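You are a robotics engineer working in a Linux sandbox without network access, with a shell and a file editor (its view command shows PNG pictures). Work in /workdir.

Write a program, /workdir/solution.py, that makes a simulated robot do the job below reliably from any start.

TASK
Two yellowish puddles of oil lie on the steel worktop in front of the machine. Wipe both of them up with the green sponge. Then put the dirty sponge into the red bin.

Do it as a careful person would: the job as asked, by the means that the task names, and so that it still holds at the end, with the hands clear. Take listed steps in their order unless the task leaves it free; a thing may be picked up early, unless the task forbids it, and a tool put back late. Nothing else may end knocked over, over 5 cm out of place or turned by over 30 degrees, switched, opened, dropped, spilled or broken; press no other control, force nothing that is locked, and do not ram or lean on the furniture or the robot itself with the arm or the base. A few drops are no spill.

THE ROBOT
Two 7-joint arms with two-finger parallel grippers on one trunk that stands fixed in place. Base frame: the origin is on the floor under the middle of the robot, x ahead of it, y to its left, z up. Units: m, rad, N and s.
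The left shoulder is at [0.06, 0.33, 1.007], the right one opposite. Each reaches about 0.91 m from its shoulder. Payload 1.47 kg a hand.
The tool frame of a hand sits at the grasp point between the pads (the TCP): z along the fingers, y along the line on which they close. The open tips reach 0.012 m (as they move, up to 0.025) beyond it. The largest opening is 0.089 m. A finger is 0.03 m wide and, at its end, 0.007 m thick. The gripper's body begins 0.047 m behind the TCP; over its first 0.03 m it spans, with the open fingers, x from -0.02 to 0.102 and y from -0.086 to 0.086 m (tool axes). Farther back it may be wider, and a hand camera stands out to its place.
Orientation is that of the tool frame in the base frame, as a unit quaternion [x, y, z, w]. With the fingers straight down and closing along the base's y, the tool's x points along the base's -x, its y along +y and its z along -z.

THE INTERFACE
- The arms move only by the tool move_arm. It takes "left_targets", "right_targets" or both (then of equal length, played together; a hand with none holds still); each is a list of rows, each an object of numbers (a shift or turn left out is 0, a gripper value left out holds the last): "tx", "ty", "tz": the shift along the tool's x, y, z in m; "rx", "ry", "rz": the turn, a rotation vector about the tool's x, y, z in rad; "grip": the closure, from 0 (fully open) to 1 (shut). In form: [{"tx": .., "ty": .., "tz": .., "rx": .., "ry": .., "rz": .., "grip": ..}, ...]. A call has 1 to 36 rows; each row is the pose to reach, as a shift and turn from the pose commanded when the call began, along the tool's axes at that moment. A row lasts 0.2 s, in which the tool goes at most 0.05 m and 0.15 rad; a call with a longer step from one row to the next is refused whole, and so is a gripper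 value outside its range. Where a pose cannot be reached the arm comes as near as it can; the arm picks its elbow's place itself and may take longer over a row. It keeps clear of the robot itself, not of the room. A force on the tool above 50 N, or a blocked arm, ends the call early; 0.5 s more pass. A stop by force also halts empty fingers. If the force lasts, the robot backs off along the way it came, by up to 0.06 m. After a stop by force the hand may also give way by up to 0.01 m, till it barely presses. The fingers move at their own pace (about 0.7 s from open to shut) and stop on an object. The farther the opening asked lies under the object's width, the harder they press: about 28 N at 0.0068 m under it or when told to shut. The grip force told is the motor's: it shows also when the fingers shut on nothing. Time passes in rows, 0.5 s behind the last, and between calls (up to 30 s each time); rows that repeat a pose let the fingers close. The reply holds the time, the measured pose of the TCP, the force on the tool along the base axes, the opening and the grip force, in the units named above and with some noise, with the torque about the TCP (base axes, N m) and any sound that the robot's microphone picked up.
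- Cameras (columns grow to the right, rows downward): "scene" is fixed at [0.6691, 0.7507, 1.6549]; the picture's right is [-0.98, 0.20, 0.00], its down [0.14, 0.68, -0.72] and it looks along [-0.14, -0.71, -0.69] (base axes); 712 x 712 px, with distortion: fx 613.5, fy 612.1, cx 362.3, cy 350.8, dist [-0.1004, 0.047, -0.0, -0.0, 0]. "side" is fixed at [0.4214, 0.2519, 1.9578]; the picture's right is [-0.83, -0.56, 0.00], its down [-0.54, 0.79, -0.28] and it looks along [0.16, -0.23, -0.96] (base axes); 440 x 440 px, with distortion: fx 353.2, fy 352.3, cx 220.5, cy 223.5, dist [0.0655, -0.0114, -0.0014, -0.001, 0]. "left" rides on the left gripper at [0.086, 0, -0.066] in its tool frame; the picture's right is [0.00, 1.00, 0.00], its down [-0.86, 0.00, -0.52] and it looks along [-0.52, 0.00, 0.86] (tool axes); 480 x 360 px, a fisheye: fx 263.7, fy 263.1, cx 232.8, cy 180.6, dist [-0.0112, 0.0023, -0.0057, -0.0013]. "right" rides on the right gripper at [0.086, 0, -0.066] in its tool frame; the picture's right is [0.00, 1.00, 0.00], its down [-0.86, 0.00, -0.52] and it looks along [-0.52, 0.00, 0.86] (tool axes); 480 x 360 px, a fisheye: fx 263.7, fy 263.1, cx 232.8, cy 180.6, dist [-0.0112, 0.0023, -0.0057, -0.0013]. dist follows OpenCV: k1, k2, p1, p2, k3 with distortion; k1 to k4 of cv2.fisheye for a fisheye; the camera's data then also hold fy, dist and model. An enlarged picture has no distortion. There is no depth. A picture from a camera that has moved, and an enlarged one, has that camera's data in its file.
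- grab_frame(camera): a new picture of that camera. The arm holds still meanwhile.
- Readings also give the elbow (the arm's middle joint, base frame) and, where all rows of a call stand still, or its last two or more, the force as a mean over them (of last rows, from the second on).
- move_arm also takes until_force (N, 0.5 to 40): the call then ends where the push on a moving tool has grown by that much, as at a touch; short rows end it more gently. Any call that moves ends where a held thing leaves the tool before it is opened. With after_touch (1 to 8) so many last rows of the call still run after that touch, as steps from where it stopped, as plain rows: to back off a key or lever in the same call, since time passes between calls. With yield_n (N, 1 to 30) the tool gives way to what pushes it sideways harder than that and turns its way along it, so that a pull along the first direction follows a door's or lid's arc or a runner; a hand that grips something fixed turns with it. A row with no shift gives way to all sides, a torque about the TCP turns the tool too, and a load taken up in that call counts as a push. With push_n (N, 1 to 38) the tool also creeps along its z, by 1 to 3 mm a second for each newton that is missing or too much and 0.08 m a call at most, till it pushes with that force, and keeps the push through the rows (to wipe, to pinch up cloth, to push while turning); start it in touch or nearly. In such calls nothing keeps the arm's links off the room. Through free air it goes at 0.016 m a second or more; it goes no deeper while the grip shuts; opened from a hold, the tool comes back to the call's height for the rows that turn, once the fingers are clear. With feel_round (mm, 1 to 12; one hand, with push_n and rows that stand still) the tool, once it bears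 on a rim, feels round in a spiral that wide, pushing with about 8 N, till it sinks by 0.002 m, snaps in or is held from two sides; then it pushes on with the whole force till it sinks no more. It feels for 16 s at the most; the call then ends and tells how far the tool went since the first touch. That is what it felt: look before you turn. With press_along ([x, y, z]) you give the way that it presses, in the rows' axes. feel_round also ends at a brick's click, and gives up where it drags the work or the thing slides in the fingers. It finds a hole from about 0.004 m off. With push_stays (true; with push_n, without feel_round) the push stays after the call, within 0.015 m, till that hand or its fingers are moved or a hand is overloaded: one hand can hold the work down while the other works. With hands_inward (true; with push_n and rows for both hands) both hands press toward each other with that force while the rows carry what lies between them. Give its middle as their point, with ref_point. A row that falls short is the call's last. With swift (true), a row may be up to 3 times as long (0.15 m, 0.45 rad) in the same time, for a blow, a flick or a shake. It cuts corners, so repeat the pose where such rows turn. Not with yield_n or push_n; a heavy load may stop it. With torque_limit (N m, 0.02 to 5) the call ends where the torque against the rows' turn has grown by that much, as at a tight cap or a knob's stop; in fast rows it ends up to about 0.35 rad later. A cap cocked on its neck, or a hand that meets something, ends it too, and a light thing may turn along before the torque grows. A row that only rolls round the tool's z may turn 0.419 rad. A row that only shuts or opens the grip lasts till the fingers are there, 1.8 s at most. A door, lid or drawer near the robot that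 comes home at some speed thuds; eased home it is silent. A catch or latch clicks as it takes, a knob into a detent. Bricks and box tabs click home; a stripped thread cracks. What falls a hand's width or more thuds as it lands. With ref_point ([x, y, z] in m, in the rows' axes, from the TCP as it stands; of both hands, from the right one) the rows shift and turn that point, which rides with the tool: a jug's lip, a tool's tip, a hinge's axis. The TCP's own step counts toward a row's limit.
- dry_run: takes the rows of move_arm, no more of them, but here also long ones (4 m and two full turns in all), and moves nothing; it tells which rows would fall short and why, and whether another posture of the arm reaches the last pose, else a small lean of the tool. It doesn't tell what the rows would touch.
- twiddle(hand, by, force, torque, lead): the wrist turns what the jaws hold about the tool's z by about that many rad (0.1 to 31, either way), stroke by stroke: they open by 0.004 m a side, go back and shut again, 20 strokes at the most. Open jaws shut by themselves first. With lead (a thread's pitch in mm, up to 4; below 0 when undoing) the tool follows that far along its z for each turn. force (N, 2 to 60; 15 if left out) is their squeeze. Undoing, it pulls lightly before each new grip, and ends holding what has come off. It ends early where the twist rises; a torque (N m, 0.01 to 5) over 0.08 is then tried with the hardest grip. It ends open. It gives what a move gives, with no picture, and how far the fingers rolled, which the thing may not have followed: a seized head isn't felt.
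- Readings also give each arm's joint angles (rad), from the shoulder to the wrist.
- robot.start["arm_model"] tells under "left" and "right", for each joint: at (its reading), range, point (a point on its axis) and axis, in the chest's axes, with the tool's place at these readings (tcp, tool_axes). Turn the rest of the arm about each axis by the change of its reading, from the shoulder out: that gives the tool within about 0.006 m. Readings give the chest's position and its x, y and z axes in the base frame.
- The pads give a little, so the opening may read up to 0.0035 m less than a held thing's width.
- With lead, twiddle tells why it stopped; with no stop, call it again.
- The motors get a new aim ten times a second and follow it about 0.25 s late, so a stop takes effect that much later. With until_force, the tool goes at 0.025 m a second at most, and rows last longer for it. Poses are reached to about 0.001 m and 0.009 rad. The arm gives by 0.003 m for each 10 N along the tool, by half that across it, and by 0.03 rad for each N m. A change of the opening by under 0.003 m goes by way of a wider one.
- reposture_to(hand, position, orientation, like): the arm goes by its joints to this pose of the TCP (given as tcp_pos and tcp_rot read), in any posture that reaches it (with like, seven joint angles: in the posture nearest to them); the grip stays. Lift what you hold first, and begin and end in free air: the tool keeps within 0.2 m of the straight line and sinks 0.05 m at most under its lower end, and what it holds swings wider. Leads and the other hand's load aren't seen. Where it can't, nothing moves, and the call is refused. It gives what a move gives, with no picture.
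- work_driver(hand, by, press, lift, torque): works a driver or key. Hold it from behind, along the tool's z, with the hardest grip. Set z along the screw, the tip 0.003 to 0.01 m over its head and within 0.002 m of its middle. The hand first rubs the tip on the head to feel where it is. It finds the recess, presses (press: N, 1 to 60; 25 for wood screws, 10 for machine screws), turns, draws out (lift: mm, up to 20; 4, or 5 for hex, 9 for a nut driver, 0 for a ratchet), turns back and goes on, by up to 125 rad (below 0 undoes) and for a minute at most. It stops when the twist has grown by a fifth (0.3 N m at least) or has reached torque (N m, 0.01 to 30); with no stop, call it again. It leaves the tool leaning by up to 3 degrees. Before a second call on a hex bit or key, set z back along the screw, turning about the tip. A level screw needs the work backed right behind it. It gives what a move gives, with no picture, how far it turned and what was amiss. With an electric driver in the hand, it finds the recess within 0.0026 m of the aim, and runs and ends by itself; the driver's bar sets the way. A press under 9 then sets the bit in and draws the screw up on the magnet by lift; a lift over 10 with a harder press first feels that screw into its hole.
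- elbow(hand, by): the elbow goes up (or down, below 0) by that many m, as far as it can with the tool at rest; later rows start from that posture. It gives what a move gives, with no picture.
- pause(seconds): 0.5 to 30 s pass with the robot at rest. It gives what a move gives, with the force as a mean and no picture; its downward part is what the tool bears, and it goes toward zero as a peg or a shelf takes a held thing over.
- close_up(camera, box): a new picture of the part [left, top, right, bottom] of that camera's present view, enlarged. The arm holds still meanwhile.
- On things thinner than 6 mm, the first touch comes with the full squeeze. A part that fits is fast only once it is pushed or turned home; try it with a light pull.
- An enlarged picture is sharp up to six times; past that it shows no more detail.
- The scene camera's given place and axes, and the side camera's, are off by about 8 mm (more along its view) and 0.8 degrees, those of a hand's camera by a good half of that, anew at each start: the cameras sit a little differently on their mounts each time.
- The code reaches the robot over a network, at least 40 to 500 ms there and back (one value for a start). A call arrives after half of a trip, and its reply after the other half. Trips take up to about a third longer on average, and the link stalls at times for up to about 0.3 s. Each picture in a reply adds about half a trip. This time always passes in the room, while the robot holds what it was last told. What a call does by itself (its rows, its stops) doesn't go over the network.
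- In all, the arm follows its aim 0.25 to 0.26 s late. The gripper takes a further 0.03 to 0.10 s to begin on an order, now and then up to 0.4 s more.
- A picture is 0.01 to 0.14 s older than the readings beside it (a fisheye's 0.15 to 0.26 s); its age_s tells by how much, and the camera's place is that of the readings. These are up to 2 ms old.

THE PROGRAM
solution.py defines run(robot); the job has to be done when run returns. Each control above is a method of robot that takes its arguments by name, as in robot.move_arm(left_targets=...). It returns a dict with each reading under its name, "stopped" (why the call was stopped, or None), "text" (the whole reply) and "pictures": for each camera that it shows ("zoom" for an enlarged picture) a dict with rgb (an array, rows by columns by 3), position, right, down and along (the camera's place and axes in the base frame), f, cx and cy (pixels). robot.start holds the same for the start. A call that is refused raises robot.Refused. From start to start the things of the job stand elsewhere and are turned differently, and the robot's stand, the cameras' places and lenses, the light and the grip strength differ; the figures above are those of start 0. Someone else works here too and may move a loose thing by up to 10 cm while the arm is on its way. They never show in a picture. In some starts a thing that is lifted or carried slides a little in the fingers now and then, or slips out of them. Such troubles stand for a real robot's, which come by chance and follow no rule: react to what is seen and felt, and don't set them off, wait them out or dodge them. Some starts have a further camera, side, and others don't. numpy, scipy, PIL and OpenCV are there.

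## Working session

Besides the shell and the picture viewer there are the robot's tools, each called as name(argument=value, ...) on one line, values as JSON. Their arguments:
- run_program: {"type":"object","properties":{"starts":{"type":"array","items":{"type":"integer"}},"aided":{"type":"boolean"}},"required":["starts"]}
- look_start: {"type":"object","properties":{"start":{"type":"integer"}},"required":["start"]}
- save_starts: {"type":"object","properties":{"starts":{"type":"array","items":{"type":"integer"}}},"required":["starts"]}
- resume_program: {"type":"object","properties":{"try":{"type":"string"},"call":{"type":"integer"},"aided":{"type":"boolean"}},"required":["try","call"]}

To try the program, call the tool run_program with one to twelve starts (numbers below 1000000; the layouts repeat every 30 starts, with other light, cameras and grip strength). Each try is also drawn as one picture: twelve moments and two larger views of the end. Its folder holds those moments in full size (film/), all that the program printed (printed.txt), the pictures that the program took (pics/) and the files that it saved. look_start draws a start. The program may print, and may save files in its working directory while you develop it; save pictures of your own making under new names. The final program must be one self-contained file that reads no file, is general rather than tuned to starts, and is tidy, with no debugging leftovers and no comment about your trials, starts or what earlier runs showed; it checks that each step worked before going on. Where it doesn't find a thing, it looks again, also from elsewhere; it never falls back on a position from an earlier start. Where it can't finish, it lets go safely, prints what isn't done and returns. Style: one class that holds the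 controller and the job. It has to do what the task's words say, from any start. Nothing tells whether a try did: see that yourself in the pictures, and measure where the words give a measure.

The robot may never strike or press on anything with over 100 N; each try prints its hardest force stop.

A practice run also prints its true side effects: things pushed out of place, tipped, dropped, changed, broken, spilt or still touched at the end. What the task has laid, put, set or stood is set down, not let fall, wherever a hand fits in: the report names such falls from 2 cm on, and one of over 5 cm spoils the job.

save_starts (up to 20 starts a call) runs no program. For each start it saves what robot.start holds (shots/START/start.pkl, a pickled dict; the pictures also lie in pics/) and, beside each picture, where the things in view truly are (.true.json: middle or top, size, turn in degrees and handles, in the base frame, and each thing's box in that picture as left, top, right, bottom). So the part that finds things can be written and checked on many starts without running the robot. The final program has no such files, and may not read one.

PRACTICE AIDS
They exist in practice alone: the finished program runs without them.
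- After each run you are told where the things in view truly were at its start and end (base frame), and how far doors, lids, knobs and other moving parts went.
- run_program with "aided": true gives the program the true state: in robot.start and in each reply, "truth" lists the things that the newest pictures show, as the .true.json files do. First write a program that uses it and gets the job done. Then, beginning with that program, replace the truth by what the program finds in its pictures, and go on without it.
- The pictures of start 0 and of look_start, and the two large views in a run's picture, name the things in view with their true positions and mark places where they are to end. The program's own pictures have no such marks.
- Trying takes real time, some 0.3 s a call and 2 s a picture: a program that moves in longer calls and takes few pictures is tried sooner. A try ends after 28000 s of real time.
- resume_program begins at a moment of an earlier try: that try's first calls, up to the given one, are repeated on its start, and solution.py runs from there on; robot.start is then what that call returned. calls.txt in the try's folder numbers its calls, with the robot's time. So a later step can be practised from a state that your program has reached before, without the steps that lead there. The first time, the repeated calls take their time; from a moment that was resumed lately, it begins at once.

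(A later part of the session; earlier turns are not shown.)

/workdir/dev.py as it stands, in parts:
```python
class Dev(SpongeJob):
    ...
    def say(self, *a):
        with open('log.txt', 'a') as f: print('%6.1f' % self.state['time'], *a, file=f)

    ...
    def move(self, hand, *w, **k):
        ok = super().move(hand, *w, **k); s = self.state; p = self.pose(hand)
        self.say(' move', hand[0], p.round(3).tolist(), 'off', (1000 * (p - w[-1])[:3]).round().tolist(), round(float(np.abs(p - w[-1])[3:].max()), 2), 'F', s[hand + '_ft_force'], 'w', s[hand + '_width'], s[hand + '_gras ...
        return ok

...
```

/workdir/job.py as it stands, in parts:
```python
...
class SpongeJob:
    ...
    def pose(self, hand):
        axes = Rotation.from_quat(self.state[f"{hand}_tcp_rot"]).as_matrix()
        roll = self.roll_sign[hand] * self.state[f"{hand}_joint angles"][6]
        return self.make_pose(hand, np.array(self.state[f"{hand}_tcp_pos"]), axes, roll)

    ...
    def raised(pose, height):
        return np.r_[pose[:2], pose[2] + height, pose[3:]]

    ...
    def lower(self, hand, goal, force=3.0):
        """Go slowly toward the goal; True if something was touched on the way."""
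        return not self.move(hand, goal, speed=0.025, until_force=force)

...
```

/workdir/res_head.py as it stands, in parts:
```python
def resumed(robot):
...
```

```bash
cd /workdir; cat dev.py; echo ------; cat res_head.py; echo ------; cat mock.py; echo -----; cat show.sh; ls runs; cat mont.py
```

```text
class Dev(SpongeJob):
    def __init__(self, robot):
        super().__init__(robot)
        self.n = 0
        self.true = {}

    def say(self, *a):
        with open('log.txt', 'a') as f: print('%6.1f' % self.state['time'], *a, file=f)

    def tp(self, r):
        for t in r.get('truth') or []:
            if t['name'] == 'sponge':
                c = np.array(t['corners']); e = max([c[1, :2] - c[0, :2], c[2, :2] - c[1, :2]], key=np.linalg.norm)
                self.true['sponge'] = np.r_[t['centre'][:2], np.arctan2(e[1], e[0]), t['centre'][2]]
            elif 'bin' in t['name']:
                self.true['bin'] = np.r_[t['centre'][:2], np.radians(t['yaw'] + 90), t['centre'][2]]

    def err(self, thing, p):
        t = self.true.get(thing)
        if t is None: return ''
        return 'ERR %.1f %.1f mm %.1f deg' % (*(1000 * (p[:2] - t[:2])), np.degrees(self.wrap(2 * (p[2] - t[2])) / 2))

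    def picture(self, camera):
        r = self.robot.grab_frame(camera=camera); self.tp(r); self.n += 1
        return dict(r['pictures'][camera], camera=camera, n=self.n)

    def move(self, hand, *w, **k):
        ok = super().move(hand, *w, **k); s = self.state; p = self.pose(hand)
        self.say(' move', hand[0], p.round(3).tolist(), 'off', (1000 * (p - w[-1])[:3]).round().tolist(), round(float(np.abs(p - w[-1])[3:].max()), 2), 'F', s[hand + '_ft_force'], 'w', s[hand + '_width'], s[hand + '_grasp_force'], [x for x in k if x != 'speed'] or '', (s['stopped'] or '')[:90])
        return ok

    def set_fingers(self, hand, o):
        super().set_fingers(hand, o); s = self.state
        self.say(' fingers', hand, o, s[hand + '_width'], s[hand + '_grasp_force'], s[hand + '_ft_force'], s['stopped'] or '')

    def spot(self, thing, pictures, near=None):
        s = super().spot(thing, pictures, near)
        self.say('spot', thing, pictures[0].get('n'), s and (s['place'].round(3).tolist(), round(s['score'], 2), self.err(thing, s['place'])))
        return s

    def survey(self, hand, thing, guess):
        p = super().survey(hand, thing, guess)
        self.say('SURVEY', thing, p.round(3), self.err(thing, p), 'mount', (1000 * self.mount[hand]).round(1))
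        return p

    def bin_moved(self):
        m = super().bin_moved(); self.say('bin moved', m, self.err('bin', self.bin)); return m

    def overlap_with_grip(self, hand):
        o = super().overlap_with_grip(hand); t = self.true.get('sponge')
        self.say('overlap %.2f' % o, 'pic', self.n, '' if t is None else (1000 * ((t[[0, 1, 3]] - self.pose(hand)[:3]) @ self.axes(self.pose(hand)) - self.held_sponge(*self.grip).mean(0))).round())
        return o

    def oil_patches(self, picture, least):
        ps = super().oil_patches(picture, least)
        self.say('oil', picture['camera'], picture.get('n'), [(p.mean(0).round(3).tolist(), len(p)) for p in ps])
        return ps

    def plan_placement(self):
        g, e, p = super().plan_placement(); self.say("PLAN", np.round(g, 3), p.round(3), self.info[0]); return g, e, p

    def pick(self, hand, grip):
        ok = super().pick(hand, grip); self.say('PICK', hand, ok, 'top %.4f' % self.top); return ok

    def zoom(self):
        if not self.puddles: return
        pts = np.array([[*(p + d), self.top] for p in self.puddles for d in ((-.09, -.09), (.09, .09), (-.09, .09), (.09, -.09))])
        P = [p for p in self.first_pictures if p['camera'] == 'scene'][0]
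        uv = self.pixels(P, pts); c = (uv.min(0) + uv.max(0)) / 2; h = np.ptp(uv, axis=0).max() / 2
        self.robot.close_up(camera='scene', box=[int(max(c[0] - h, 0)), int(max(c[1] - h, 0)), int(min(c[0] + h, 711)), int(min(c[1] + h, 711))])

    def oil_left(self):
        self.zoom(); return super().oil_left()

    def run(self):
        super().run(); self.zoom()
        if self.puddles: self.oil_left()


def run(robot):
    Dev(robot).run()
------


def resumed(robot):
    class R:
        start = dict(robot.start)
        def __getattr__(s, k): return getattr(robot, k)
    r = R()
    r.start['pictures'] = {c: robot.grab_frame(camera=c)['pictures'][c] for c in ('scene', 'right', 'left')}
    J = Dev(r)
    def peek(cam='right'):
        t = robot.grab_frame(camera=cam)['truth']; t = [x for x in t if x['name'] == 'sponge'][0]; J.say('   sponge', t['centre'], t['top_z'])
    return J, peek
------
"""Crude kinematic stand-in for the robot, for checking the program's logic offline."""
import sys,types,time,importlib
from lib import *
from scipy.spatial.transform import Rotation as Rot
import job
from t_rough import tplace
TOP=.82
def Rz(a): return Rot.from_euler('z',a).as_matrix()
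def hitbox(o,d,c,R,h):
    o=(o-c)@R;d=d@R
    with np.errstate(divide='ignore',invalid='ignore'):
        a=(-h-o)/d;b=(h-o)/d
    t0=np.minimum(a,b).max(-1);t1=np.maximum(a,b).min(-1)
    return np.where((t0<t1)&(t0>0),t0,np.inf)
class Mock:
    class Refused(Exception): pass
    def __init__(s,i,seed=0,events=(),verbose=False,side=True):
        s.start=load(i);s.rng=np.random.default_rng(seed+100*i);s.v=verbose
        if not side: del s.start['pictures']['side']
        s.G=job.SpongeJob(types.SimpleNamespace(start=s.start));T=tplace(truth(i))
        s.bin=T['bin'];s.sp=(np.r_[T['sponge'][:2],TOP+.016],Rz(T['sponge'][2]));s.held=None
        P=[p for p in s.G.first_pictures if p['camera']=='right'][0]
        cs=[p.mean(0) for p in s.G.oil_patches(P,8e-4) if abs(p.mean(0)[1])<.25][:2]
        s.edge=min(c[0] for c in cs)-.1
        s.grid=np.moveaxis(np.mgrid[.3:1.1:.002,-.6:.6:.002],0,-1)
        s.oil=sum((np.linalg.norm(s.grid-c,axis=-1)<.036)*1. for c in cs)
        s.p={h:np.array(s.start[h+'_tcp_pos']) for h in('left','right')}
        s.R={h:Rot.from_quat(s.start[h+'_tcp_rot']).as_matrix() for h in s.p}
        s.yaw={h:s.G.pose(h)[3] for h in s.p};s.w={h:.089 for h in s.p};s.t=0;s.log=[];s.events=list(events);s.n=0;s.pics=0
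        s.err={c:s.rng.normal(size=6)*([.003]*3+[.005]*3) for c in s.start['pictures']};s.rays={};s.mingap=1;s.carry=0;s.drop=None
    def note(s,m):
        if m not in s.log[-3:]: s.log.append(m)
        if s.v: print('   ##',m)
    def reply(s,stop=None):
        r={'stopped':stop,'time':s.t,'text':''}
        for h in s.p:
            r[h+'_tcp_pos']=list(s.p[h]);r[h+'_tcp_rot']=list(Rot.from_matrix(s.R[h]).as_quat())
            r[h+'_joint angles']=[0]*6+[s.G.roll_sign[h]*(s.yaw[h]-s.G.azimuth(h,s.p[h]))]
            r[h+'_grasp_force']=6.5 if s.held and s.held[0]==h else .3;r[h+'_width']=s.w[h];r[h+'_ft_force']=[0,0,0];r[h+'_torque']=[0,0,0]
        return r
    def inbin(s,X):
        l=(X-[*s.bin[:2],TOP])@Rz(s.bin[2]);return l
    def settle(s,why):
        c,R=s.sp;l=s.inbin(c);inside=abs(l[0])<.11 and abs(l[1])<.07
        z=TOP+.016+.004*inside;s.drop=c[2]-z
        if s.drop>.015 or why=='slip': s.note('%s drop %.3f %s'%(why,s.drop,'in bin' if inside else ''))
        c=np.r_[c[:2],z]
        if not inside and abs(l[0])<.16 and abs(l[1])<.12:
            l[1]=np.sign(l[1])*.135;c=np.r_[(Rz(s.bin[2])@l)[:2]+s.bin[:2],z]
        s.sp=(c,Rz(np.arctan2(R[1,0],R[0,0])));s.held=None
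    def contact(s,h):
        H=s.G.hull[min(s.G.hull,key=lambda o:abs(o-s.w[h]))]@s.R[h].T+s.p[h];out=[]
        if H[:,2].min()<TOP: out.append('table')
        def wall(X):
            l=s.inbin(X);a,b=np.abs(l[:,0]),np.abs(l[:,1])
            side=np.maximum(np.minimum(.108-a,.071-b),np.maximum(a-.117,b-.0745));up=l[:,2]-.122
            return np.where((side>0)&(up>0),np.hypot(side,up),np.maximum(side,up)).min()
        g=wall(H);s.mingap=min(s.mingap,g)
        if g<0: out.append('bin')
        if s.held and s.held[0]==h:
            S=np.array([(a,b,c) for a in(-1,0,1) for b in(-1,1) for c in(-1,1)])*job.SPONGE/2@s.sp[1].T+s.sp[0]
            l=s.inbin(s.sp[0]);fl=TOP+.004*(abs(l[0])<.11 and abs(l[1])<.07)
            if S[:,2].min()<fl-.001: out.append('sponge-floor')
            if wall(S)<-.001: out.append('sponge-bin')
        elif not s.held and (np.abs((H-s.sp[0])@s.sp[1])<job.SPONGE/2-.001).all(1).any() and s.w[h]>.06: out.append('sponge')
        o='left' if h=='right' else 'right'
        if np.linalg.norm((s.p[h]-s.p[o])[:2])<.17: out.append('other hand')
        return out
    def event(s,h):
        for e in list(s.events):
            kind=e[0]
            if kind=='sponge' and h==e[1] and not s.held and np.linalg.norm(s.p[h]-s.sp[0])<e[2]:
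                for _ in range(100):
                    a=s.rng.uniform(0,7);c=s.sp[0]+s.rng.uniform(.03,.1)*np.r_[np.cos(a),np.sin(a),0]
                    l=s.inbin(c)
                    if s.edge+.05<c[0]<s.edge+.28 and (abs(l[0])>.18 or abs(l[1])>.135): break
                s.sp=(c,s.sp[1]@Rz(s.rng.uniform(-.4,.4)))
            elif kind=='bin' and h=='right' and (s.held or not e[1]) and np.linalg.norm(s.p[h]-[*s.bin[:2],TOP+.06])<e[2]:
                for _ in range(100):
                    a=s.rng.uniform(0,7);c=s.bin+np.r_[s.rng.uniform(.02,.1)*np.r_[np.cos(a),np.sin(a)],s.rng.uniform(-.3,.3)]
                    if s.edge+.09<c[0]<.87 and -.46<c[1]<min(s.bin[1],-.25): break
                s.bin=c
            elif kind=='slip' and s.held and s.held[0]==h==e[1] and s.carry>e[2]:
                s.events.remove(e);s.settle('slip');return 'slipped'
            else: continue
            s.events.remove(e);s.note('moved '+kind)
    def move_arm(s,until_force=None,push_n=None,press_along=None,**k):
        (key,rows),=k.items();h=key.split('_')[0];s.n+=1
        assert 1<=len(rows)<=36,len(rows)
        p0,R0=s.p[h].copy(),s.R[h].copy();T=[(p0,R0)]
        for r in rows:
            T.append((p0+R0@[r.get(a,0) for a in('tx','ty','tz')],R0@Rot.from_rotvec([r.get(a,0) for a in('rx','ry','rz')]).as_matrix()))
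            if np.linalg.norm(T[-1][0]-T[-2][0])>.05 or Rot.from_matrix(T[-2][1].T@T[-1][1]).magnitude()>.15: raise s.Refused('step too long')
        s.t+=.8
        if 'grip' in rows[0]:
            w=.089*(1-rows[0]['grip']);s.t+=.6
            if w<.05 and not s.held:
                l=(s.sp[0]-s.p[h])@s.R[h];ang=abs(s.sp[1][:,0]@s.R[h][:,1])
                if abs(l[1])<.016 and abs(l[0])<.04 and l[2]<.04 and ang<.4:
                    s.note('grip %s y %.1f mm, %.0f deg'%(h,l[1]*1000,np.degrees(ang)));l[1]=0;s.held=(h,l-.003*s.R[h][2],s.R[h].T@s.sp[1]);s.carry=0
                else: s.note('missed')
            elif w>.06 and s.held and s.held[0]==h: s.settle('release')
            s.w[h]=w;return s.reply()
        for (a,Ra),(b,Rb) in zip(T,T[1:]):
            n=5 if until_force else 2;s.t+=.2
            for f in np.arange(1,n+1)/n:
                s.p[h]=a+(b-a)*f;s.R[h]=Rb;q=s.G.make_pose(h,s.p[h],Rb,s.yaw[h]-s.G.azimuth(h,s.p[h]));s.yaw[h]=q[3]
                if abs(q[3]-s.G.azimuth(h,q))>3.6: s.note('J7 limit')
                if s.G.overreach(h,q)>.009: s.note('overreach '+h)
                if s.held and s.held[0]==h:
                    s.sp=(s.p[h]+Rb@s.held[1],Rb@s.held[2]);s.carry+=np.linalg.norm(b-a)/n
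                    if push_n:
                        l=np.abs((s.grid-s.sp[0][:2])@s.sp[1][:2,:2]);s.oil=np.maximum(s.oil-((l[...,0]<.043)&(l[...,1]<.028))*np.linalg.norm(b-a)/n/.04,0)
                c=s.contact(h)
                if until_force and c:
                    if set(c)-{'table','sponge-floor'}: s.note('guard '+str(c))
                    return s.reply('force')
                if set(c)-{'sponge-floor','sponge'} and b[2]<=a[2]+1e-4: s.note('HIT '+str(c))
                if s.event(h): return s.reply('slipped')
        return s.reply()
    def close_up(s,**k): return {}
    def grab_frame(s,camera):
        p=dict(s.start['pictures'][camera]);s.t+=.3;s.pics+=1
        if camera in s.p:
            R=s.R[camera];p['position']=s.p[camera]+R@job.CAMERA;a=np.arctan2(.52,.86)
            p['right'],p['down'],p['along']=R@[0,1,0],R@[-np.cos(a),0,-np.sin(a)],R@[-np.sin(a),0,np.cos(a)]
        H,W=p['rgb'].shape[:2]
        if camera not in s.rays: s.rays[camera]=s.G.rays(p,np.moveaxis(np.mgrid[:W,:H],0,-1).transpose(1,0,2).reshape(-1,2)).astype(np.float32)
        F=np.array([p['right'],p['down'],p['along']]);e=s.err[camera];o=p['position']+e[:3]@F;d=s.rays[camera]@(cv2.Rodrigues(e[3:])[0].T@F)
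        t=(TOP-o[2])/np.minimum(d[:,2],-1e-3);X=o+d*t[:,None];im=np.full((H*W,3),120.)
        on=(X[:,0]>s.edge)&(X[:,0]<s.edge+np.where(X[:,1]>-.15,.33,.6));im[on]=195
        ij=np.clip(((X[:,:2]-[.3,-.6])/.002).round().astype(int),0,np.array(s.oil.shape)-1);im[s.oil[ij[:,0],ij[:,1]]>.05]=(172,170,140)
        def box(c,R,h):
            out=np.full(len(d),np.inf);v=c-o;near=d@v>np.sqrt(max(v@v-h@h,0));out[near]=hitbox(o,d[near],c,R,h);return out
        tb=np.min([box(np.r_[s.bin[:2],TOP+z],Rz(s.bin[2]),np.r_[(job.BIN_FOOT+(job.BIN_RIM-job.BIN_FOOT)*f)/2-.001,hh]) for z,f,hh in((.02,0,.02),(.06,.4,.02),(.101,.9,.021))],0)
        m=np.isfinite(tb);im[m]=(170,50,45);l=s.inbin(o+d[m]*tb[m,None]);k=np.flatnonzero(m)[(l[:,2]>.121)&(abs(l[:,0])<.11)&(abs(l[:,1])<.07)];tb[k]=np.inf
        ts=box(*s.sp,job.SPONGE/2-.001);im[ts<tb]=(45,85,50)
        if camera in s.p:
            for sy in(1,-1):
                tf=box(s.p[camera]+R@[0,sy*(s.w[camera]/2+.005),-.012],R,np.array([.015,.005,.028]));im[tf<np.minimum(ts,tb)]=25
        p['rgb']=np.clip(cv2.GaussianBlur(im.reshape(H,W,3),(0,0),.6)+s.rng.normal(size=(H,W,3))*1.5,0,255).astype(np.uint8)
        if s.v>1: cv2.imwrite('/tmp/mock_%03d_%s.png'%(s.pics,camera),p['rgb'][:,:,::-1])
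        return {'pictures':{camera:p},'stopped':None}
def trial(i,seed=0,events=(),**k):
    m=Mock(i,seed,events,**k);t=time.time();J=job.SpongeJob(m);J.run();l=m.inbin(m.sp[0])
    ok=abs(l[0])<.11 and abs(l[1])<.07 and not m.held and m.oil.max()<.05
    print(i,'OK ' if ok else 'BAD','t %.0f calls %d pics %d cpu %.0f gap %.3f binerr %.1f'%(m.t,m.n,m.pics,time.time()-t,m.mingap,1000*J.apart(J.bin,m.bin)),m.log,m.events or '',flush=True)
if __name__=='__main__':
    for i in eval(sys.argv[1]): trial(i,events=eval(sys.argv[2]) if len(sys.argv)>2 else ())
-----
#!/bin/bash
# compact log
sed -e 's/stopped in row \([0-9]*\) ([a-z]* hand): the force on the tool changed.*/TOUCH/' -e 's/np.float64//g' -e 's/, / /g' -e "s/\['until_force'\]/UF/" -e "s/\['push_n' 'press_along'\]/PUSH/" -e 's/\.0\([] ]\)/\1/g' $(find runs/$1 -name log.txt) | cut -c1-190
002_start0
003_start0
004_start0
004_start19
004_start3
005_start3
006_start3
007_start1
007_start10
007_start11
007_start12
007_start2
007_start3
007_start4
007_start5
007_start6
007_start7
007_start8
007_start9
008_start3
import sys,cv2,numpy as np
def mont(files,out,cols,w):
    ims=[]
    for f in files:
        im=cv2.imread(f) if isinstance(f,str) else f
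        if im is None: im=np.zeros((10,10,3),np.uint8)
        ims.append(cv2.resize(im,(w,int(w*im.shape[0]/im.shape[1])),interpolation=cv2.INTER_AREA if im.shape[1]>w else cv2.INTER_CUBIC))
    h=max(i.shape[0] for i in ims)
    rows=(len(ims)+cols-1)//cols
    M=np.zeros((rows*h,cols*w,3),np.uint8)
    for k,i in enumerate(ims):
        M[k//cols*h:k//cols*h+i.shape[0],k%cols*w:k%cols*w+w]=i
    cv2.imwrite(out,M)
if __name__=='__main__':
    mont(sys.argv[4:],sys.argv[1],int(sys.argv[2]),int(sys.argv[3]))
```

```bash
cd /workdir; cp job.py solution.py; ./show.sh 007_start3 | sed -n 1,80p; cat runs/007_start3/calls.txt | cut -c1-150 | sed -n 20,48p; ls runs/007_start3 runs/007_start3/pics
```

```text
   0 spot sponge None ([0.809 0.525 1.789] (0.87) '')
   0 spot bin None ([0.868 -0.199 -0.143] (0.93) '')
   7.3  move l [0.37 0.396 1.15 0.004 0.004 0.002] off [0 -1 0] 0 F [-0.2 0.6 -0.1] w 0.0888 0.1  
  14.9  move r [0.371 -0.395 1.15 0.004 0.006 0] off [1 0 -0] 0.01 F [-0.5 -0.1 -0.4] w 0.0889 0  
  18.4  move r [0.786 -0.213 1.131 0.161 0.464 0.078] off [-1 -1 -1] 0 F [0.5 0.2 1.1] w 0.0889 0.1  
  18.4 spot bin 3 ([0.847 -0.215 3.008] (0.97) 'ERR -5.9 5.6 mm 0.3 deg')
  21.6  move r [0.738 -0.18 1.135 -1.128 0.426 -0.31] off [1 -0 -0] 0 F [0.1 0 0.1] w 0.0889 0.1  
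  21.6 spot bin 4 ([0.856 -0.213 3.009] (0.97) 'ERR 2.7 7.9 mm 0.4 deg')
  26.9  move r [0.752 -0.281 1.136 1.415 0.327 0.418] off [0 0 1] 0 F [0.2 0 -0.4] w 0.0889 0  
  26.9 spot bin 5 ([0.846 -0.225 -0.138] (0.96) 'ERR -6.9 -3.7 mm 0.1 deg')
  26.9 SURVEY bin [ 0.853 -0.22   3.009] ERR 0.2 0.5 mm 0.4 deg mount [ 4.1 -3.  -1.6  7.   5.7 -0.7]
  26.9 bin moved False ERR 0.2 0.5 mm 0.4 deg
  26.9 oil scene None [([0.694 0.078] 996) ([0.786 0.181] 927)]
  26.9 oil right None [([0.675 0.049] 961) ([0.765 0.135] 486)]
  26.9 oil left None [([0.682 0.048] 1005) ([0.774 0.15] 931)]
  26.9 oil side None [([0.685 0.04] 966) ([0.775 0.142] 891)]
  30.3  move r [0.662 0.06 1.131 0.578 0.396 0.257] off [1 -2 -1] 0 F [0.1 -0.5 0] w 0.0889 0.1  
  30.3 oil right 8 [([0.68 0.051] 947) ([0.77 0.152] 873)]
  34.2  move r [0.368 -0.391 1.151 0 -0.002 -0] off [-2 5 1] 0 F [0 -0.5 -0.3] w 0.0889 0  
  37  move l [0.729 0.503 1.131 0.252 0.457 0.115] off [-0 -1 -1] 0 F [0 -0.7 -0.6] w 0.0888 0  
  37 spot sponge 9 ([0.793 0.483 1.707] (0.7) 'ERR 1.2 -0.5 mm -0.5 deg')
  40.1  move l [0.709 0.52 1.136 -1.044 0.368 -0.295] off [-1 1 1] 0 F [0.1 0.1 -0.3] w 0.0888 0  
  40.1 spot sponge 10 ([0.791 0.483 1.72] (0.73) 'ERR -0.7 -1.3 mm 0.2 deg')
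  45.2  move l [0.731 0.417 1.134 1.456 0.221 0.416] off [-0 -1 -1] 0 F [-0.2 0.4 0.6] w 0.0888 0.1  
  45.2 spot sponge 11 ([0.793 0.485 1.705] (0.73) 'ERR 1.2 1.1 mm -0.6 deg')
  45.2 SURVEY sponge [0.792 0.484 1.708] ERR 0.1 0.3 mm -0.5 deg mount [-0.9  0.1  4.   0.4 -1.6  5.6]
  47.4  move l [0.777 0.448 0.939 1.751 0.139 0.409] off [-2 -1 1] 0.01 F [0.7 0 -0.6] w 0.0888 0  
  47.4 spot sponge 12 ([0.791 0.485 1.69] (0.7) 'ERR -1 1.1 mm -1.5 deg')
  48.8  move l [0.792 0.486 0.891 1.736 0.149 0.41] off [1 1 -1] 0.01 F [0 0.6 -0.3] w 0.0888 0.1  
  51.6  move l [0.792 0.486 0.847 1.726 0.153 0.408] off [1 1 18] 0 F [0.2 0 1.6] w 0.0888 0.2 UF TOUCH
  52.6  move l [0.791 0.486 0.856 1.726 0.154 0.409] off [-0 1 -1] 0 F [1.1 0.2 -1.1] w 0.0888 0  
  54.4  fingers left 0.045 0.0464 6.3 [-1.5 -0.3 3.2] 
  55.8  move l [0.791 0.486 0.89 1.732 0.152 0.403] off [0 1 -1] 0 F [-0.2 -0.1 0.1] w 0.0456 4.9  
  55.8 overlap 0.79 pic 13 [-3.  1.  8.]
  55.8 PICK left False top 0.8198
  59.5  move l [0.724 0.401 0.886 0.106 0.379 0.038] off [-0 0 0] 0 F [0 0.8 -0.2] w 0.0456 5.6  
  61.4  move l [0.724 0.401 0.865 0.108 0.383 0.039] off [-0 0 18] 0 F [-0.2 0.3 1.1] w 0.0461 4.7 UF TOUCH
  62.6  fingers left 0.089 0.0888 0 [0.6 -0.9 0] 
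  63.8  move l [0.725 0.4 0.914 0.104 0.381 0.042] off [1 -1 0] 0 F [-0.2 -0.3 -0.4] w 0.0888 0  
  65.9  move l [0.642 0.392 1.132 0.107 0.47 0.049] off [0 -1 0] 0 F [0.2 0.7 -0.5] w 0.0888 0.1  
  65.9 spot sponge 14 None
  65.9 spot sponge 15 ([0.66 0.841 1.79] (0.78) 'ERR 18.9 436.2 mm -87.4 deg')
  69.3  move l [0.598 0.789 1.134 0.706 0.361 0.305] off [1 1 2] 0 F [0.4 -0.8 0] w 0.0888 0.2  
  69.3 spot sponge 17 None
  72.8  move l [0.579 0.3 1.129 -0.055 0.464 -0.021] off [2 -1 -3] 0.01 F [0 -0.4 0.4] w 0.0888 0  
  72.8 spot sponge 18 None
  75.2  move l [0.582 0.039 1.133 -0.503 0.411 -0.233] off [-6 -1 1] 0.01 F [-0.3 -1.5 -0.6] w 0.0888 0  
  75.2 spot sponge 19 None
  78.3  move l [0.582 0.446 1.133 0.223 0.464 0.105] off [2 1 1] 0.01 F [-0.3 -0.5 0.1] w 0.0888 0.1  
  78.3 spot sponge 20 None
  80.4  move l [0.371 0.396 1.15 -0.002 0.004 -0] off [1 -0 0] 0 F [0.6 -0.6 -1.3] w 0.0888 0.1  
  84.4  move r [0.656 0.057 1.13 0.573 0.397 0.252] off [-0 1 -2] 0 F [0.2 0.2 -0.6] w 0.0889 0.1  
  84.4 oil right 21 [([0.68 0.051] 952) ([0.77 0.152] 883)]
20 40.1 s move_arm
21 40.2 s grab_frame
22 45.2 s move_arm
23 45.3 s grab_frame
24 47.4 s move_arm
25 47.5 s grab_frame
26 48.8 s move_arm
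27 51.6 s move_arm
28 52.6 s move_arm
29 54.4 s move_arm
30 55.8 s move_arm
31 55.9 s grab_frame
32 59.5 s move_arm
33 61.4 s move_arm
34 62.6 s move_arm
35 63.8 s move_arm
36 65.9 s move_arm
37 66.0 s grab_frame
38 66.1 s grab_frame
39 66.2 s grab_frame
40 69.3 s move_arm
41 69.3 s grab_frame
42 72.8 s move_arm
43 72.8 s grab_frame
44 75.2 s move_arm
45 75.3 s grab_frame
46 78.3 s move_arm
47 78.4 s grab_frame
48 80.4 s move_arm
runs/007_start3:
calls.txt
film
film.png
log.txt
pics
printed.txt
solution.py

runs/007_start3/pics:
000_left.json
000_left.png
000_right.json
000_right.png
000_scene.json
000_scene.png
000_side.json
000_side.png
007_scene.json
007_scene.png
008_side.json
008_side.png
010_right.json
010_right.png
013_right.json
013_right.png
016_right.json
016_right.png
017_scene.json
017_scene.png
018_side.json
018_side.png
020_right.json
020_right.png
024_left.json
024_left.png
027_left.json
027_left.png
030_left.json
030_left.png
032_left.json
032_left.png
039_left.json
039_left.png
047_left.json
047_left.png
048_scene.json
048_scene.png
049_side.json
049_side.png
051_left.json
051_left.png
054_left.json
054_left.png
056_left.json
056_left.png
059_left.json
059_left.png
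061_zoom.json
061_zoom.png
062_zoom.json
062_zoom.png
065_right.json
065_right.png
```

```bash
cd /workdir; python3 mont.py m1.png 3 520 runs/007_start3/pics/032_left.png runs/007_start3/pics/039_left.png runs/007_start3/pics/047_left.png runs/007_start3/pics/048_scene.png runs/007_start3/pics/049_side.png runs/007_start3/pics/051_left.png
```

```text
(no output)
```

View /workdir/m1.png

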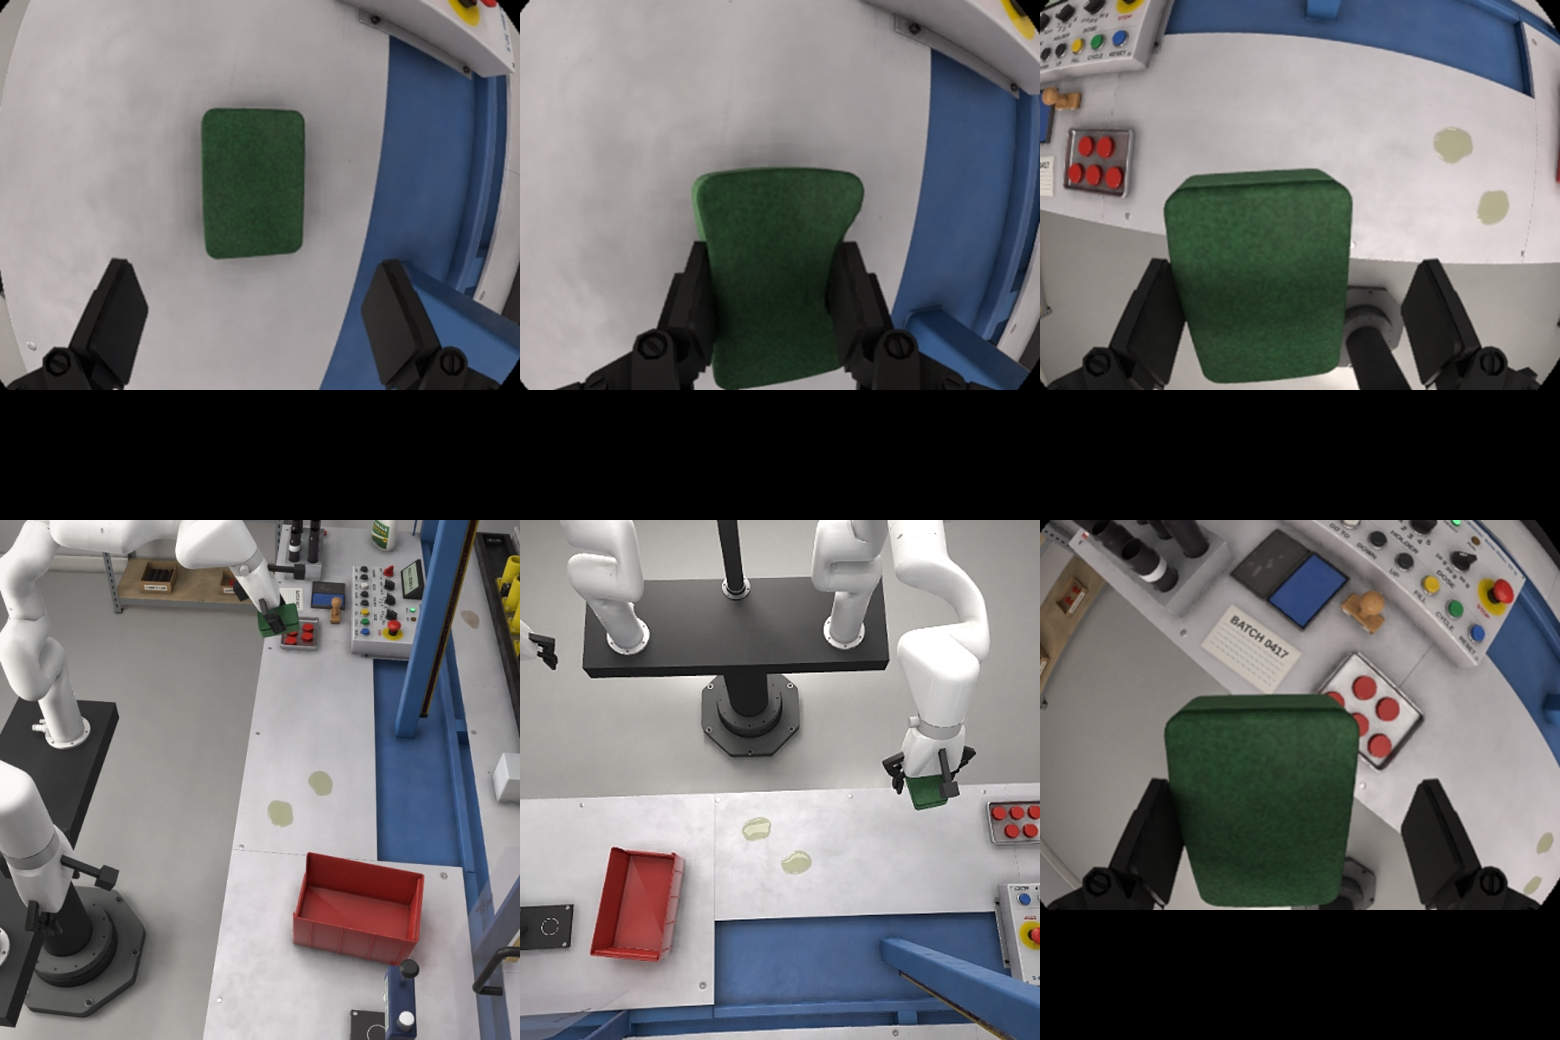

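```bash
cd /workdir; cat job.py dev.py res_head.py > solution.py; cat >> solution.py <<'EOF'
def run(robot):
    J, peek = resumed(robot)
    h = 'left'
    J.say('pose', J.pose(h).round(3), robot.start['left_width'])
    peek(h)
    p = J.pose(h)
    J.move(h, J.raised(p, -0.02), speed=0.06); peek(h)
    robot.pause(seconds=1); peek(h)
    J.lower(h, J.raised(p, -0.08), force=3); peek(h)
    J.move(h, J.raised(J.pose(h), 0.035), speed=0.06); peek(h)
EOF
```

```text
(no output)
```

resume_program(try="007_start3", call=35, aided=true)

```text
start 3: the program ran to its end; ended at 72 s after 12 calls; force stops 0; side effects: sponge was laid on the spill, not wiped over it; picture: runs/009_start3/film.png
truly, at the start (base frame, m): sponge middle [0.792, 0.484, 0.836]; reject bin middle [0.853, -0.221, 0.882], turned -98.0 degrees
truly, at the end (base frame, m): sponge middle [0.722, 0.404, 0.836]; reject bin middle [0.853, -0.221, 0.882], turned -98.0 degrees; red cap middle [0.661, 0.679, 0.83], turned -90.0 degrees; red cap middle [0.708, 0.705, 0.83], turned -90.0 degrees; reset button middle [0.876, 0.682, 0.883], slid to -0.0 (shut 0.0, open 0.004); cap tray middle [0.685, 0.725, 0.829], turned -90.0 degrees; red cap middle [0.661, 0.725, 0.83], turned -90.0 degrees; red cap middle [0.708, 0.751, 0.83], turned -90.0 degrees; cycle button middle [0.876, 0.73, 0.883], slid to -0.0 (shut 0.0, open 0.004); emergency stop button middle [0.957, 0.69, 0.905], slid to 0.0 (shut 0.0, open 0.008); red cap middle [0.661, 0.771, 0.83], turned -90.0 degrees; fill button middle [0.876, 0.778, 0.883], slid to -0.0 (shut 0.0, open 0.004); rubber stamp middle [0.79, 0.822, 0.859], turned -90.0 degrees; dose dial middle [0.955, 0.765, 0.888], turned to 0.0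 degrees (shut 0.0, open 90.0)
truly, parts that move: reset button slides from 0 (shut) to 4 (open) mm: -0 at the start, -0 to -0 on the way, -0 at the end; cycle button slides from 0 (shut) to 4 (open) mm: -0 at the start, -0 to -0 on the way, -0 at the end; emergency stop button slides from 0 (shut) to 8 (open) mm: 0 at the start, 0 to 0 on the way, 0 at the end; fill button slides from 0 (shut) to 4 (open) mm: -0 at the start, -0 to -0 on the way, -0 at the end; dose dial turns from 0 (shut) to 90 (open) degrees: 0 at the start, 0 to 0 on the way, 0 at the end
```

```bash
cd /workdir; ./show.sh 009_start3; ls runs/009_start3/pics
```

```text
  63.5 pose [0.724 0.4   0.914 0.104 0.381 0.04 ] 0.0886
  63.5    sponge [0.722 0.404 0.836] 0.852
  65.2  move l [0.725 0.4 0.894 0.104 0.381 0.04] off [1 0 0] 0 F [-0.7 0.1 -0.8] w 0.0886 0.1  
  65.2    sponge [0.722 0.404 0.836] 0.852
  65.2    sponge [0.722 0.404 0.836] 0.852
  70.5  move l [0.725 0.401 0.837 0.104 0.381 0.04] off [0 1 4] 0 F [-0.3 0.3 0.2] w 0.0886 0.2 UF TOUCH
  70.5    sponge [0.722 0.404 0.836] 0.852
  72  move l [0.725 0.401 0.873 0.104 0.381 0.04] off [0 0 0] 0 F [0.1 -0.2 0.3] w 0.0886 0.1  
  72    sponge [0.722 0.404 0.836] 0.852
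047_scene.json
047_scene.png
048_right.json
048_right.png
049_left.json
049_left.png
050_left.json
050_left.png
052_left.json
052_left.png
054_left.json
054_left.png
057_left.json
057_left.png
059_left.json
059_left.png
```

```bash
cd /workdir; for i in 1 2 4 5 6 7 8 9 10 11 12; do echo "== $i"; ./show.sh 007_start$i | grep -E "overlap|UF|fingers|PLAN" | cut -c1-150; done | head -150
```

```text
== 1
  53.4  move l [0.804 0.347 0.842 1.307 0.203 0.341] off [-2 0 16] 0 F [0.5 -0.1 0.4] w 0.0888 0 UF TOUCH
  55.9  fingers left 0.045 0.0472 6.7 [-0.4 0.2 3.2] 
  57.4 overlap 0.75 pic 13 [-1.  0.  5.]
  64.2  move l [0.723 0.099 0.86 -0.334 0.361 -0.124] off [1 -1 13] 0 F [0.4 -0.6 0.9] w 0.0468 6 UF TOUCH
  81.4 overlap 0.76 pic 16 [-1. -0.  5.]
  86.4  move l [0.63 -0 0.859 -0.522 0.335 -0.196] off [-0 -1 12] 0 F [0.9 -0.3 1.5] w 0.0466 6.1 UF TOUCH
 111.2 PLAN [0.603 0.02 ] [ 0.823 -0.24   0.882 -0.013  0.266  0.002] {'drop': 0.018 'hand': 0.006 'sponge': 0.006 'floor': 0.004 'rub': 0 'roll': -0.
 120.5  move l [0.631 -0.001 0.859 0.006 0.384 -0.001] off [1 -2 12] 0.01 F [-0.1 0.5 1.5] w 0.0469 6.3 UF TOUCH
 121.7  fingers left 0.089 0.0889 0 [0 -0.3 -0.1] 
 137.2  move r [0.61 -0.002 0.839 -0.013 0.603 -0.01] off [-0 -1 15] 0 F [0.4 -1.3 0.7] w 0.089 0 UF TOUCH
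 139.8  fingers right 0.045 0.0474 6.9 [-0.6 0.7 3.1] 
 141.3 overlap 0.84 pic 24 [2. 0. 3.]
 144.7 overlap 0.84 pic 25 [ 2. -0.  3.]
 151.8  move r [0.823 -0.241 0.881 -0.008 0.263 -0.001] off [-1 -1 2] 0.01 F [0.2 0 -0.1] w 0.0472 5.6 UF 
 153.1  fingers right 0.089 0.0887 0.1 [0.3 1.3 -0.2] 
== 2
  60.6  move l [0.662 0.332 0.837 0.235 0.374 0.089] off [1 -0 14] 0 F [-0.2 -0.4 0.9] w 0.0885 0.2 UF TOUCH
  63.6  fingers left 0.045 0.0473 7.5 [-0.7 -0.3 2.7] 
  65.2 overlap 0.80 pic 13 [ 1. -0.  2.]
  72.1  move l [0.72 0.098 0.854 -0.332 0.364 -0.12] off [-1 -2 7] 0.01 F [0 0.8 1.2] w 0.0472 6.7 UF TOUCH
  90.3 overlap 0.83 pic 16 [1. 0. 1.]
  96.8  move l [0.632 -0.002 0.854 -0.526 0.334 -0.192] off [2 -1 7] 0 F [-0.6 1.1 1.3] w 0.0474 6.6 UF TOUCH
 123.4 PLAN [0.713 0.02 ] [ 0.845 -0.273  0.891 -0.392  0.355 -0.059] {'drop': 0.027 'hand': 0.006 'sponge': 0.006 'floor': 0.01 'rub': 0.025 'roll': 
 133.7  move l [0.629 -0.002 0.854 0.004 0.384 -0.001] off [-1 -1 7] 0 F [0 0 1.7] w 0.047 6.2 UF TOUCH
 135.1  fingers left 0.089 0.0889 0 [0.2 -0.2 -0.3] 
 153.1  move r [0.607 -0.002 0.839 -0.009 0.711 -0.003] off [-1 1 16] 0 F [-0.5 0.9 -0.4] w 0.089 0.1 UF TOUCH
 156.1  fingers right 0.045 0.0473 7.1 [-0.8 -0.7 2] 
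 157.8 overlap 0.83 pic 24 [2. 0. 4.]
 162.1 overlap 0.83 pic 25 [ 3. -1.  4.]
 170.1  move r [0.844 -0.274 0.888 -0.391 0.351 -0.059] off [-1 -1 0] 0 F [0.7 -0.3 -0.7] w 0.0468 5.3 UF 
 171.7  fingers right 0.089 0.089 0 [0 -0.6 0] 
== 4
  52.3  move l [0.793 0.37 0.837 -0.727 0.288 -0.256] off [1 -1 14] 0 F [-0.2 -0.1 -0.1] w 0.0889 0.7 UF TOUCH
  54.7  fingers left 0.045 0.0473 7.6 [0.8 0.5 2] 
  56 overlap 0.82 pic 13 [ 2. -0.  2.]
  61.1  move l [0.72 0.15 0.854 -0.264 0.367 -0.099] off [0 -0 7] 0 F [-0.5 -1.2 1.2] w 0.0475 6.9 UF TOUCH
  78 overlap 0.83 pic 16 [2. 0. 2.]
  82.5  move l [0.63 0.051 0.855 -0.454 0.348 -0.167] off [1 0 7] 0 F [-0.6 0 1.9] w 0.0469 7.2 UF TOUCH
 107 PLAN [ 0.321 -0.012] [ 0.722 -0.343  0.858 -1.156  0.129 -0.294] {'drop': 0 'hand': 0.006 'sponge': 0.007 'floor': 0 'rub': 0 'roll': 0 'over': 0
 116.2  move l [0.631 0.05 0.855 0 0.389 -0.004] off [1 -1 7] 0 F [0 -0.2 1.5] w 0.0469 6.4 UF TOUCH
 117.4  fingers left 0.089 0.0888 0.1 [0.2 -0.3 0.5] 
 132  move r [0.646 0.051 0.837 -0.004 0.323 -0.001] off [-0 1 14] 0 F [0.3 -0.3 -0.4] w 0.0886 0 UF TOUCH
 134.3  fingers right 0.045 0.0474 7.2 [-0.1 0.5 3.2] 
 135.7 overlap 0.82 pic 24 [-1.  0.  1.]
 139.4 overlap 0.83 pic 25 [-1.  0.  1.]
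 146.1  move r [0.722 -0.342 0.857 -1.158 0.133 -0.296] off [-0 0 2] 0 F [0.6 0.2 2.2] w 0.0471 7.7 UF 
 147.3  fingers right 0.089 0.0888 0 [0.2 0.2 -0.1] 
== 5
  56  move l [0.782 0.267 0.837 0.118 0.38 0.047] off [-1 2 14] 0 F [0.5 0 -0.2] w 0.0889 0 UF TOUCH
  58.8  fingers left 0.045 0.0469 7 [-1.2 -0.3 2.8] 
  60.4 overlap 0.85 pic 13 [-0.  0.  1.]
  66.4  move l [0.719 0.047 0.856 -0.4 0.356 -0.148] off [-2 -3 8] 0 F [-0.3 0 1.2] w 0.0467 7.1 UF TOUCH
  84.1 overlap 0.86 pic 16 [-0. -0.  2.]
  89.6  move l [0.632 -0.049 0.855 -0.583 0.319 -0.211] off [1 -1 8] 0 F [0.6 0.4 1.2] w 0.0466 6.4 UF TOUCH
 113.6 PLAN [0.378 0.001] [ 0.869 -0.311  0.864  0.522  0.439 -0.019] {'drop': 0.007 'hand': 0.007 'sponge': 0.006 'floor': 0 'rub': 0.006 'roll': 0.2
 123.3  move l [0.631 -0.046 0.856 0.002 0.384 -0.002] off [1 3 9] 0 F [-0.1 -0.5 1.4] w 0.047 6.7 UF TOUCH
 124.6  fingers left 0.089 0.0887 0.1 [0 -0.1 -0.2] 
 141  move r [0.631 -0.047 0.837 -0.012 0.38 -0.004] off [0 -1 14] 0 F [0.3 -0.2 1.6] w 0.0885 0.4 UF TOUCH
 143.7  fingers right 0.045 0.0467 7.4 [0.2 0.9 2.9] 
 145.2 overlap 0.76 pic 24 [ 1. -0.  2.]
 148.9 overlap 0.76 pic 25 [ 2. -0.  3.]
 156.9  move r [0.87 -0.31 0.863 0.531 0.434 -0.014] off [1 1 2] 0.01 F [0 0.1 -0.4] w 0.0462 6.2 UF 
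 158.2  fingers right 0.089 0.0887 0.1 [-1.4 -0.5 0] 
== 6
  52.7  move l [0.606 0.344 0.837 1.136 0.162 0.349] off [0 -0 14] 0 F [-0.5 -0.2 0.9] w 0.089 0.4 UF TOUCH
  55.3  fingers left 0.045 0.0473 6.9 [0.8 -0.7 3.2] 
  56.8 overlap 0.80 pic 13 [-1.  0.  1.]
  64.1  move l [0.72 0.049 0.855 -0.404 0.357 -0.153] off [0 -0 8] 0 F [0.3 -0.1 1.3] w 0.0474 7.1 UF TOUCH
  81.5 overlap 0.81 pic 16 [-1. -0.  2.]
  87.1  move l [0.629 -0.05 0.855 -0.585 0.32 -0.22] off [-1 0 8] 0.01 F [-0.8 -0.3 1.3] w 0.0469 6.5 UF TOUCH
 111.4 PLAN [ 0.324 -0.013] [ 0.642 -0.461  0.858  0.282  0.311  0.09 ] {'drop': 0 'hand': 0.007 'sponge': 0.007 'floor': 0 'rub': 0 'roll': 0 'over':
 121.5  move l [0.63 -0.05 0.856 0.008 0.389 -0] off [0 -0 8] 0.01 F [-0.1 -0.2 1.5] w 0.047 6.3 UF TOUCH
 122.8  fingers left 0.089 0.0891 0.1 [-0.8 0.1 -0.3] 
 139.3  move r [0.643 -0.05 0.836 0.02 0.327 0.005] off [-1 1 14] 0 F [-0.8 -0.8 -0.1] w 0.0888 0.1 UF TOUCH
 141.9  fingers right 0.045 0.0468 7.9 [-0.8 -0.1 2.4] 
 143.4 overlap 0.75 pic 24 [-2. -1.  2.]
 147.4 overlap 0.76 pic 25 [-2. -1.  2.]
 155  move r [0.643 -0.46 0.858 0.281 0.314 0.089] off [1 1 3] 0 F [-1.4 0.2 1.6] w 0.0466 7.1 UF TOUCH
 156.3  fingers right 0.089 0.0887 0 [-0.7 0.2 -0.6] 
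== 7
  58.8  move l [0.53 0.401 0.837 1.675 -0.04 0.385] off [2 0 14] 0 F [0 -0.4 -0.6] w 0.0889 0.1 UF TOUCH
  62  fingers left 0.045 0.0466 7 [-0.9 0.1 3.5] 
  63.6 overlap 0.82 pic 13 [-1. -0.  3.]
  72.3  move l [0.668 0.15 0.856 -0.292 0.364 -0.111] off [-1 1 9] 0.01 F [0.4 0.7 0.7] w 0.0472 6.9 UF TOUCH
  90.5 overlap 0.83 pic 16 [-1.  0.  3.]
  96.8  move l [0.579 0.049 0.856 -0.496 0.335 -0.184] off [-0 -2 9] 0 F [-0.1 1.1 0.5] w 0.0472 6 UF TOUCH
 122.2 PLAN [ 0.31 -0.01] [ 0.785 -0.181  0.86   0.63   0.27   0.155] {'drop': 0.001 'hand': 0.006 'sponge': 0.006 'floor': 0 'rub': 0.013 'roll': 0.0
 132.4  move l [0.579 0.051 0.857 -0.002 0.387 0.004] off [-0 1 9] 0 F [0.6 0 0.5] w 0.0473 5.8 UF TOUCH
 133.9  fingers left 0.089 0.0886 0.1 [0.3 -0.5 -0.1] 
 151.5  move r [0.588 0.052 0.836 -0.008 0.307 -0.003] off [-1 -0 14] 0 F [-0.3 -0.1 1.1] w 0.0889 0.2 UF TOUCH
 154.4  fingers right 0.045 0.0476 7.2 [-0.5 0.2 2.5] 
 156.1 overlap 0.78 pic 24 [1. 0. 2.]
 160 overlap 0.77 pic 25 [ 1. -0.  3.]
 168.3  move r [0.786 -0.181 0.859 0.628 0.271 0.156] off [0 -0 2] 0 F [-0.5 -0.1 2] w 0.0472 7.1 UF 
 169.8  fingers right 0.089 0.0888 0 [0.9 0.1 0.3] 
== 8
  55.4  move l [0.664 0.305 0.837 -0.137 0.377 -0.052] off [1 2 14] 0 F [-0.5 -0.1 1] w 0.0889 0.3 UF TOUCH
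  58  fingers left 0.045 0.0465 7.3 [-0.3 0.4 3.1] 
  59.5 overlap 0.83 pic 13 [ 1. -0.  3.]
  65.1  move l [0.722 0.1 0.855 -0.338 0.362 -0.125] off [1 1 7] 0 F [-1.2 0.4 2] w 0.0465 7.1 UF TOUCH
  82.5 overlap 0.82 pic 16 [2. 0. 2.]
  87.9  move l [0.631 -0.002 0.855 -0.524 0.334 -0.192] off [-0 -1 8] 0 F [-0.5 0.6 0.9] w 0.0461 7.3 UF TOUCH
 113 PLAN [ 0.313 -0.002] [ 0.823 -0.168  0.862  1.046  0.272  0.199] {'drop': 0.004 'hand': 0.006 'sponge': 0.006 'floor': 0 'rub': 0.018 'roll': 0.1
 122.7  move l [0.631 -0.001 0.855 0.002 0.389 -0.002] off [0 0 8] 0 F [-0.2 0.1 1.2] w 0.0464 6.9 UF TOUCH
 124  fingers left 0.089 0.0884 0.1 [-0.3 -0.5 -0.2] 
 140.1  move r [0.635 -0.001 0.836 0 0.309 0.002] off [-1 1 13] 0 F [0.3 -1.1 1.2] w 0.0889 0.1 UF TOUCH
 142.9  fingers right 0.045 0.047 6.9 [-1 0.7 3.4] 
 144.4 overlap 0.83 pic 24 [-1.  0.  2.]
 148.1 overlap 0.83 pic 25 [-1.  0.  2.]
 155.6  move r [0.823 -0.17 0.861 1.045 0.273 0.199] off [-0 -1 2] 0 F [0 0.2 1] w 0.0462 6.7 UF 
 156.9  fingers right 0.089 0.0888 0 [-0.3 0.7 -0.1] 
== 9
  59.2  move l [0.596 0.292 0.837 1.591 -0.005 0.386] off [-1 -1 14] 0 F [-0.8 0.2 0.1] w 0.0888 0.1 UF TOUCH
  62.2  fingers left 0.045 0.0465 7.3 [-0.3 0 3.5] 
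  63.8 overlap 0.83 pic 13 [-2.  1.  2.]
  72.5  move l [0.719 0.1 0.856 -0.334 0.36 -0.126] off [0 0 9] 0 F [-1 0.2 1.3] w 0.0472 6.2 UF TOUCH
  90.5 overlap 0.82 pic 16 [-2. -0.  2.]
  97  move l [0.632 -0.001 0.856 -0.526 0.336 -0.19] off [2 -1 9] 0 F [0.5 -0.3 1.6] w 0.0471 6.7 UF TOUCH
 122.2 PLAN [ 0.318 -0.008] [ 0.836 -0.255  0.86   0.646  0.295  0.135] {'drop': 0.002 'hand': 0.007 'sponge': 0.006 'floor': 0 'rub': 0.022 'roll': 0
 132.5  move l [0.629 -0 0.856 -0.002 0.382 0.004] off [-0 -1 9] 0 F [-0.4 0.3 0.5] w 0.0473 6.9 UF TOUCH
 133.9  fingers left 0.089 0.0887 0 [-1 -0.3 0] 
 152.2  move r [0.635 0.003 0.836 -0.012 0.313 -0.004] off [-1 3 14] 0 F [0.7 -0.7 0.5] w 0.0887 0 UF TOUCH
 155.1  fingers right 0.045 0.0474 7.9 [-1.1 -0.4 3] 
 156.8 overlap 0.78 pic 24 [ 0. -0.  1.]
 160.6 overlap 0.78 pic 25 [ 1. -1.  1.]
 169.1  move r [0.837 -0.255 0.858 0.644 0.297 0.139] off [0 -0 1] 0 F [-0.6 0.1 1.3] w 0.047 7 UF 
 170.5  fingers right 0.089 0.0888 0.2 [0.2 -0.1 -0.1] 
== 10
  51  move l [0.574 0.332 0.837 -0.417 0.35 -0.156] off [-0 2 14] 0 F [-0.1 0.2 1.2] w 0.0886 0.1 UF TOUCH
  53.4  fingers left 0.045 0.048 6.8 [-0.7 -0.1 2.7] 
  54.8 overlap 0.82 pic 13 [-1.  0.  2.]
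  60  move l [0.672 0.1 0.856 -0.358 0.362 -0.135] off [1 -0 9] 0 F [-0.3 0.4 1.2] w 0.0479 6.7 UF TOUCH
  77 overlap 0.82 pic 16 [-1. -0.  3.]
  81.6  move l [0.582 0 0.856 -0.564 0.328 -0.206] off [1 0 8] 0 F [0.1 0.4 1.2] w 0.0472 7.1 UF TOUCH
 105.3 PLAN [ 0.323 -0.012] [ 0.711 -0.277  0.858 -1.21   0.114 -0.302] {'drop': 0 'hand': 0.007 'sponge': 0.007 'floor': 0 'rub': 0 'roll': -0 'over'
 115.1  move l [0.581 0.001 0.856 0.002 0.384 0.002] off [0 1 8] 0 F [-0.8 0.2 1.5] w 0.0474 6.9 UF TOUCH
 116.1  fingers left 0.089 0.0888 0 [-0.1 0.7 0.4] 
 130.8  move r [0.596 0.001 0.836 0.002 0.327 -0.004] off [-0 1 14] 0 F [-1 -0.1 1.7] w 0.0887 0.1 UF TOUCH
 133.2  fingers right 0.045 0.0471 6.8 [0 0.9 2.1] 
 134.7 overlap 0.81 pic 24 [-2.  0.  2.]
 138.5 overlap 0.81 pic 25 [-3. -0.  2.]
 145.4  move r [0.711 -0.275 0.858 -1.209 0.114 -0.306] off [-1 2 3] 0 F [-0.2 0.4 1.2] w 0.0471 7 UF TOUCH
 146.6  fingers right 0.089 0.0889 0 [0 -0.6 -0.7] 
== 11
  52.6  move l [0.728 0.435 0.837 1.414 0.062 0.376] off [1 -1 14] 0 F [0 0.7 1.2] w 0.0889 0 UF TOUCH
  55.1  fingers left 0.045 0.0472 7.4 [-0.6 -0.4 3] 
  56.5 overlap 0.82 pic 13 [-0.  0.  2.]
  63.4  move l [0.773 0.151 0.855 -0.249 0.369 -0.095] off [2 1 8] 0 F [0 0 0.8] w 0.0465 7.1 UF TOUCH
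  80.5 overlap 0.81 pic 16 [ 1. -0.  2.]
```

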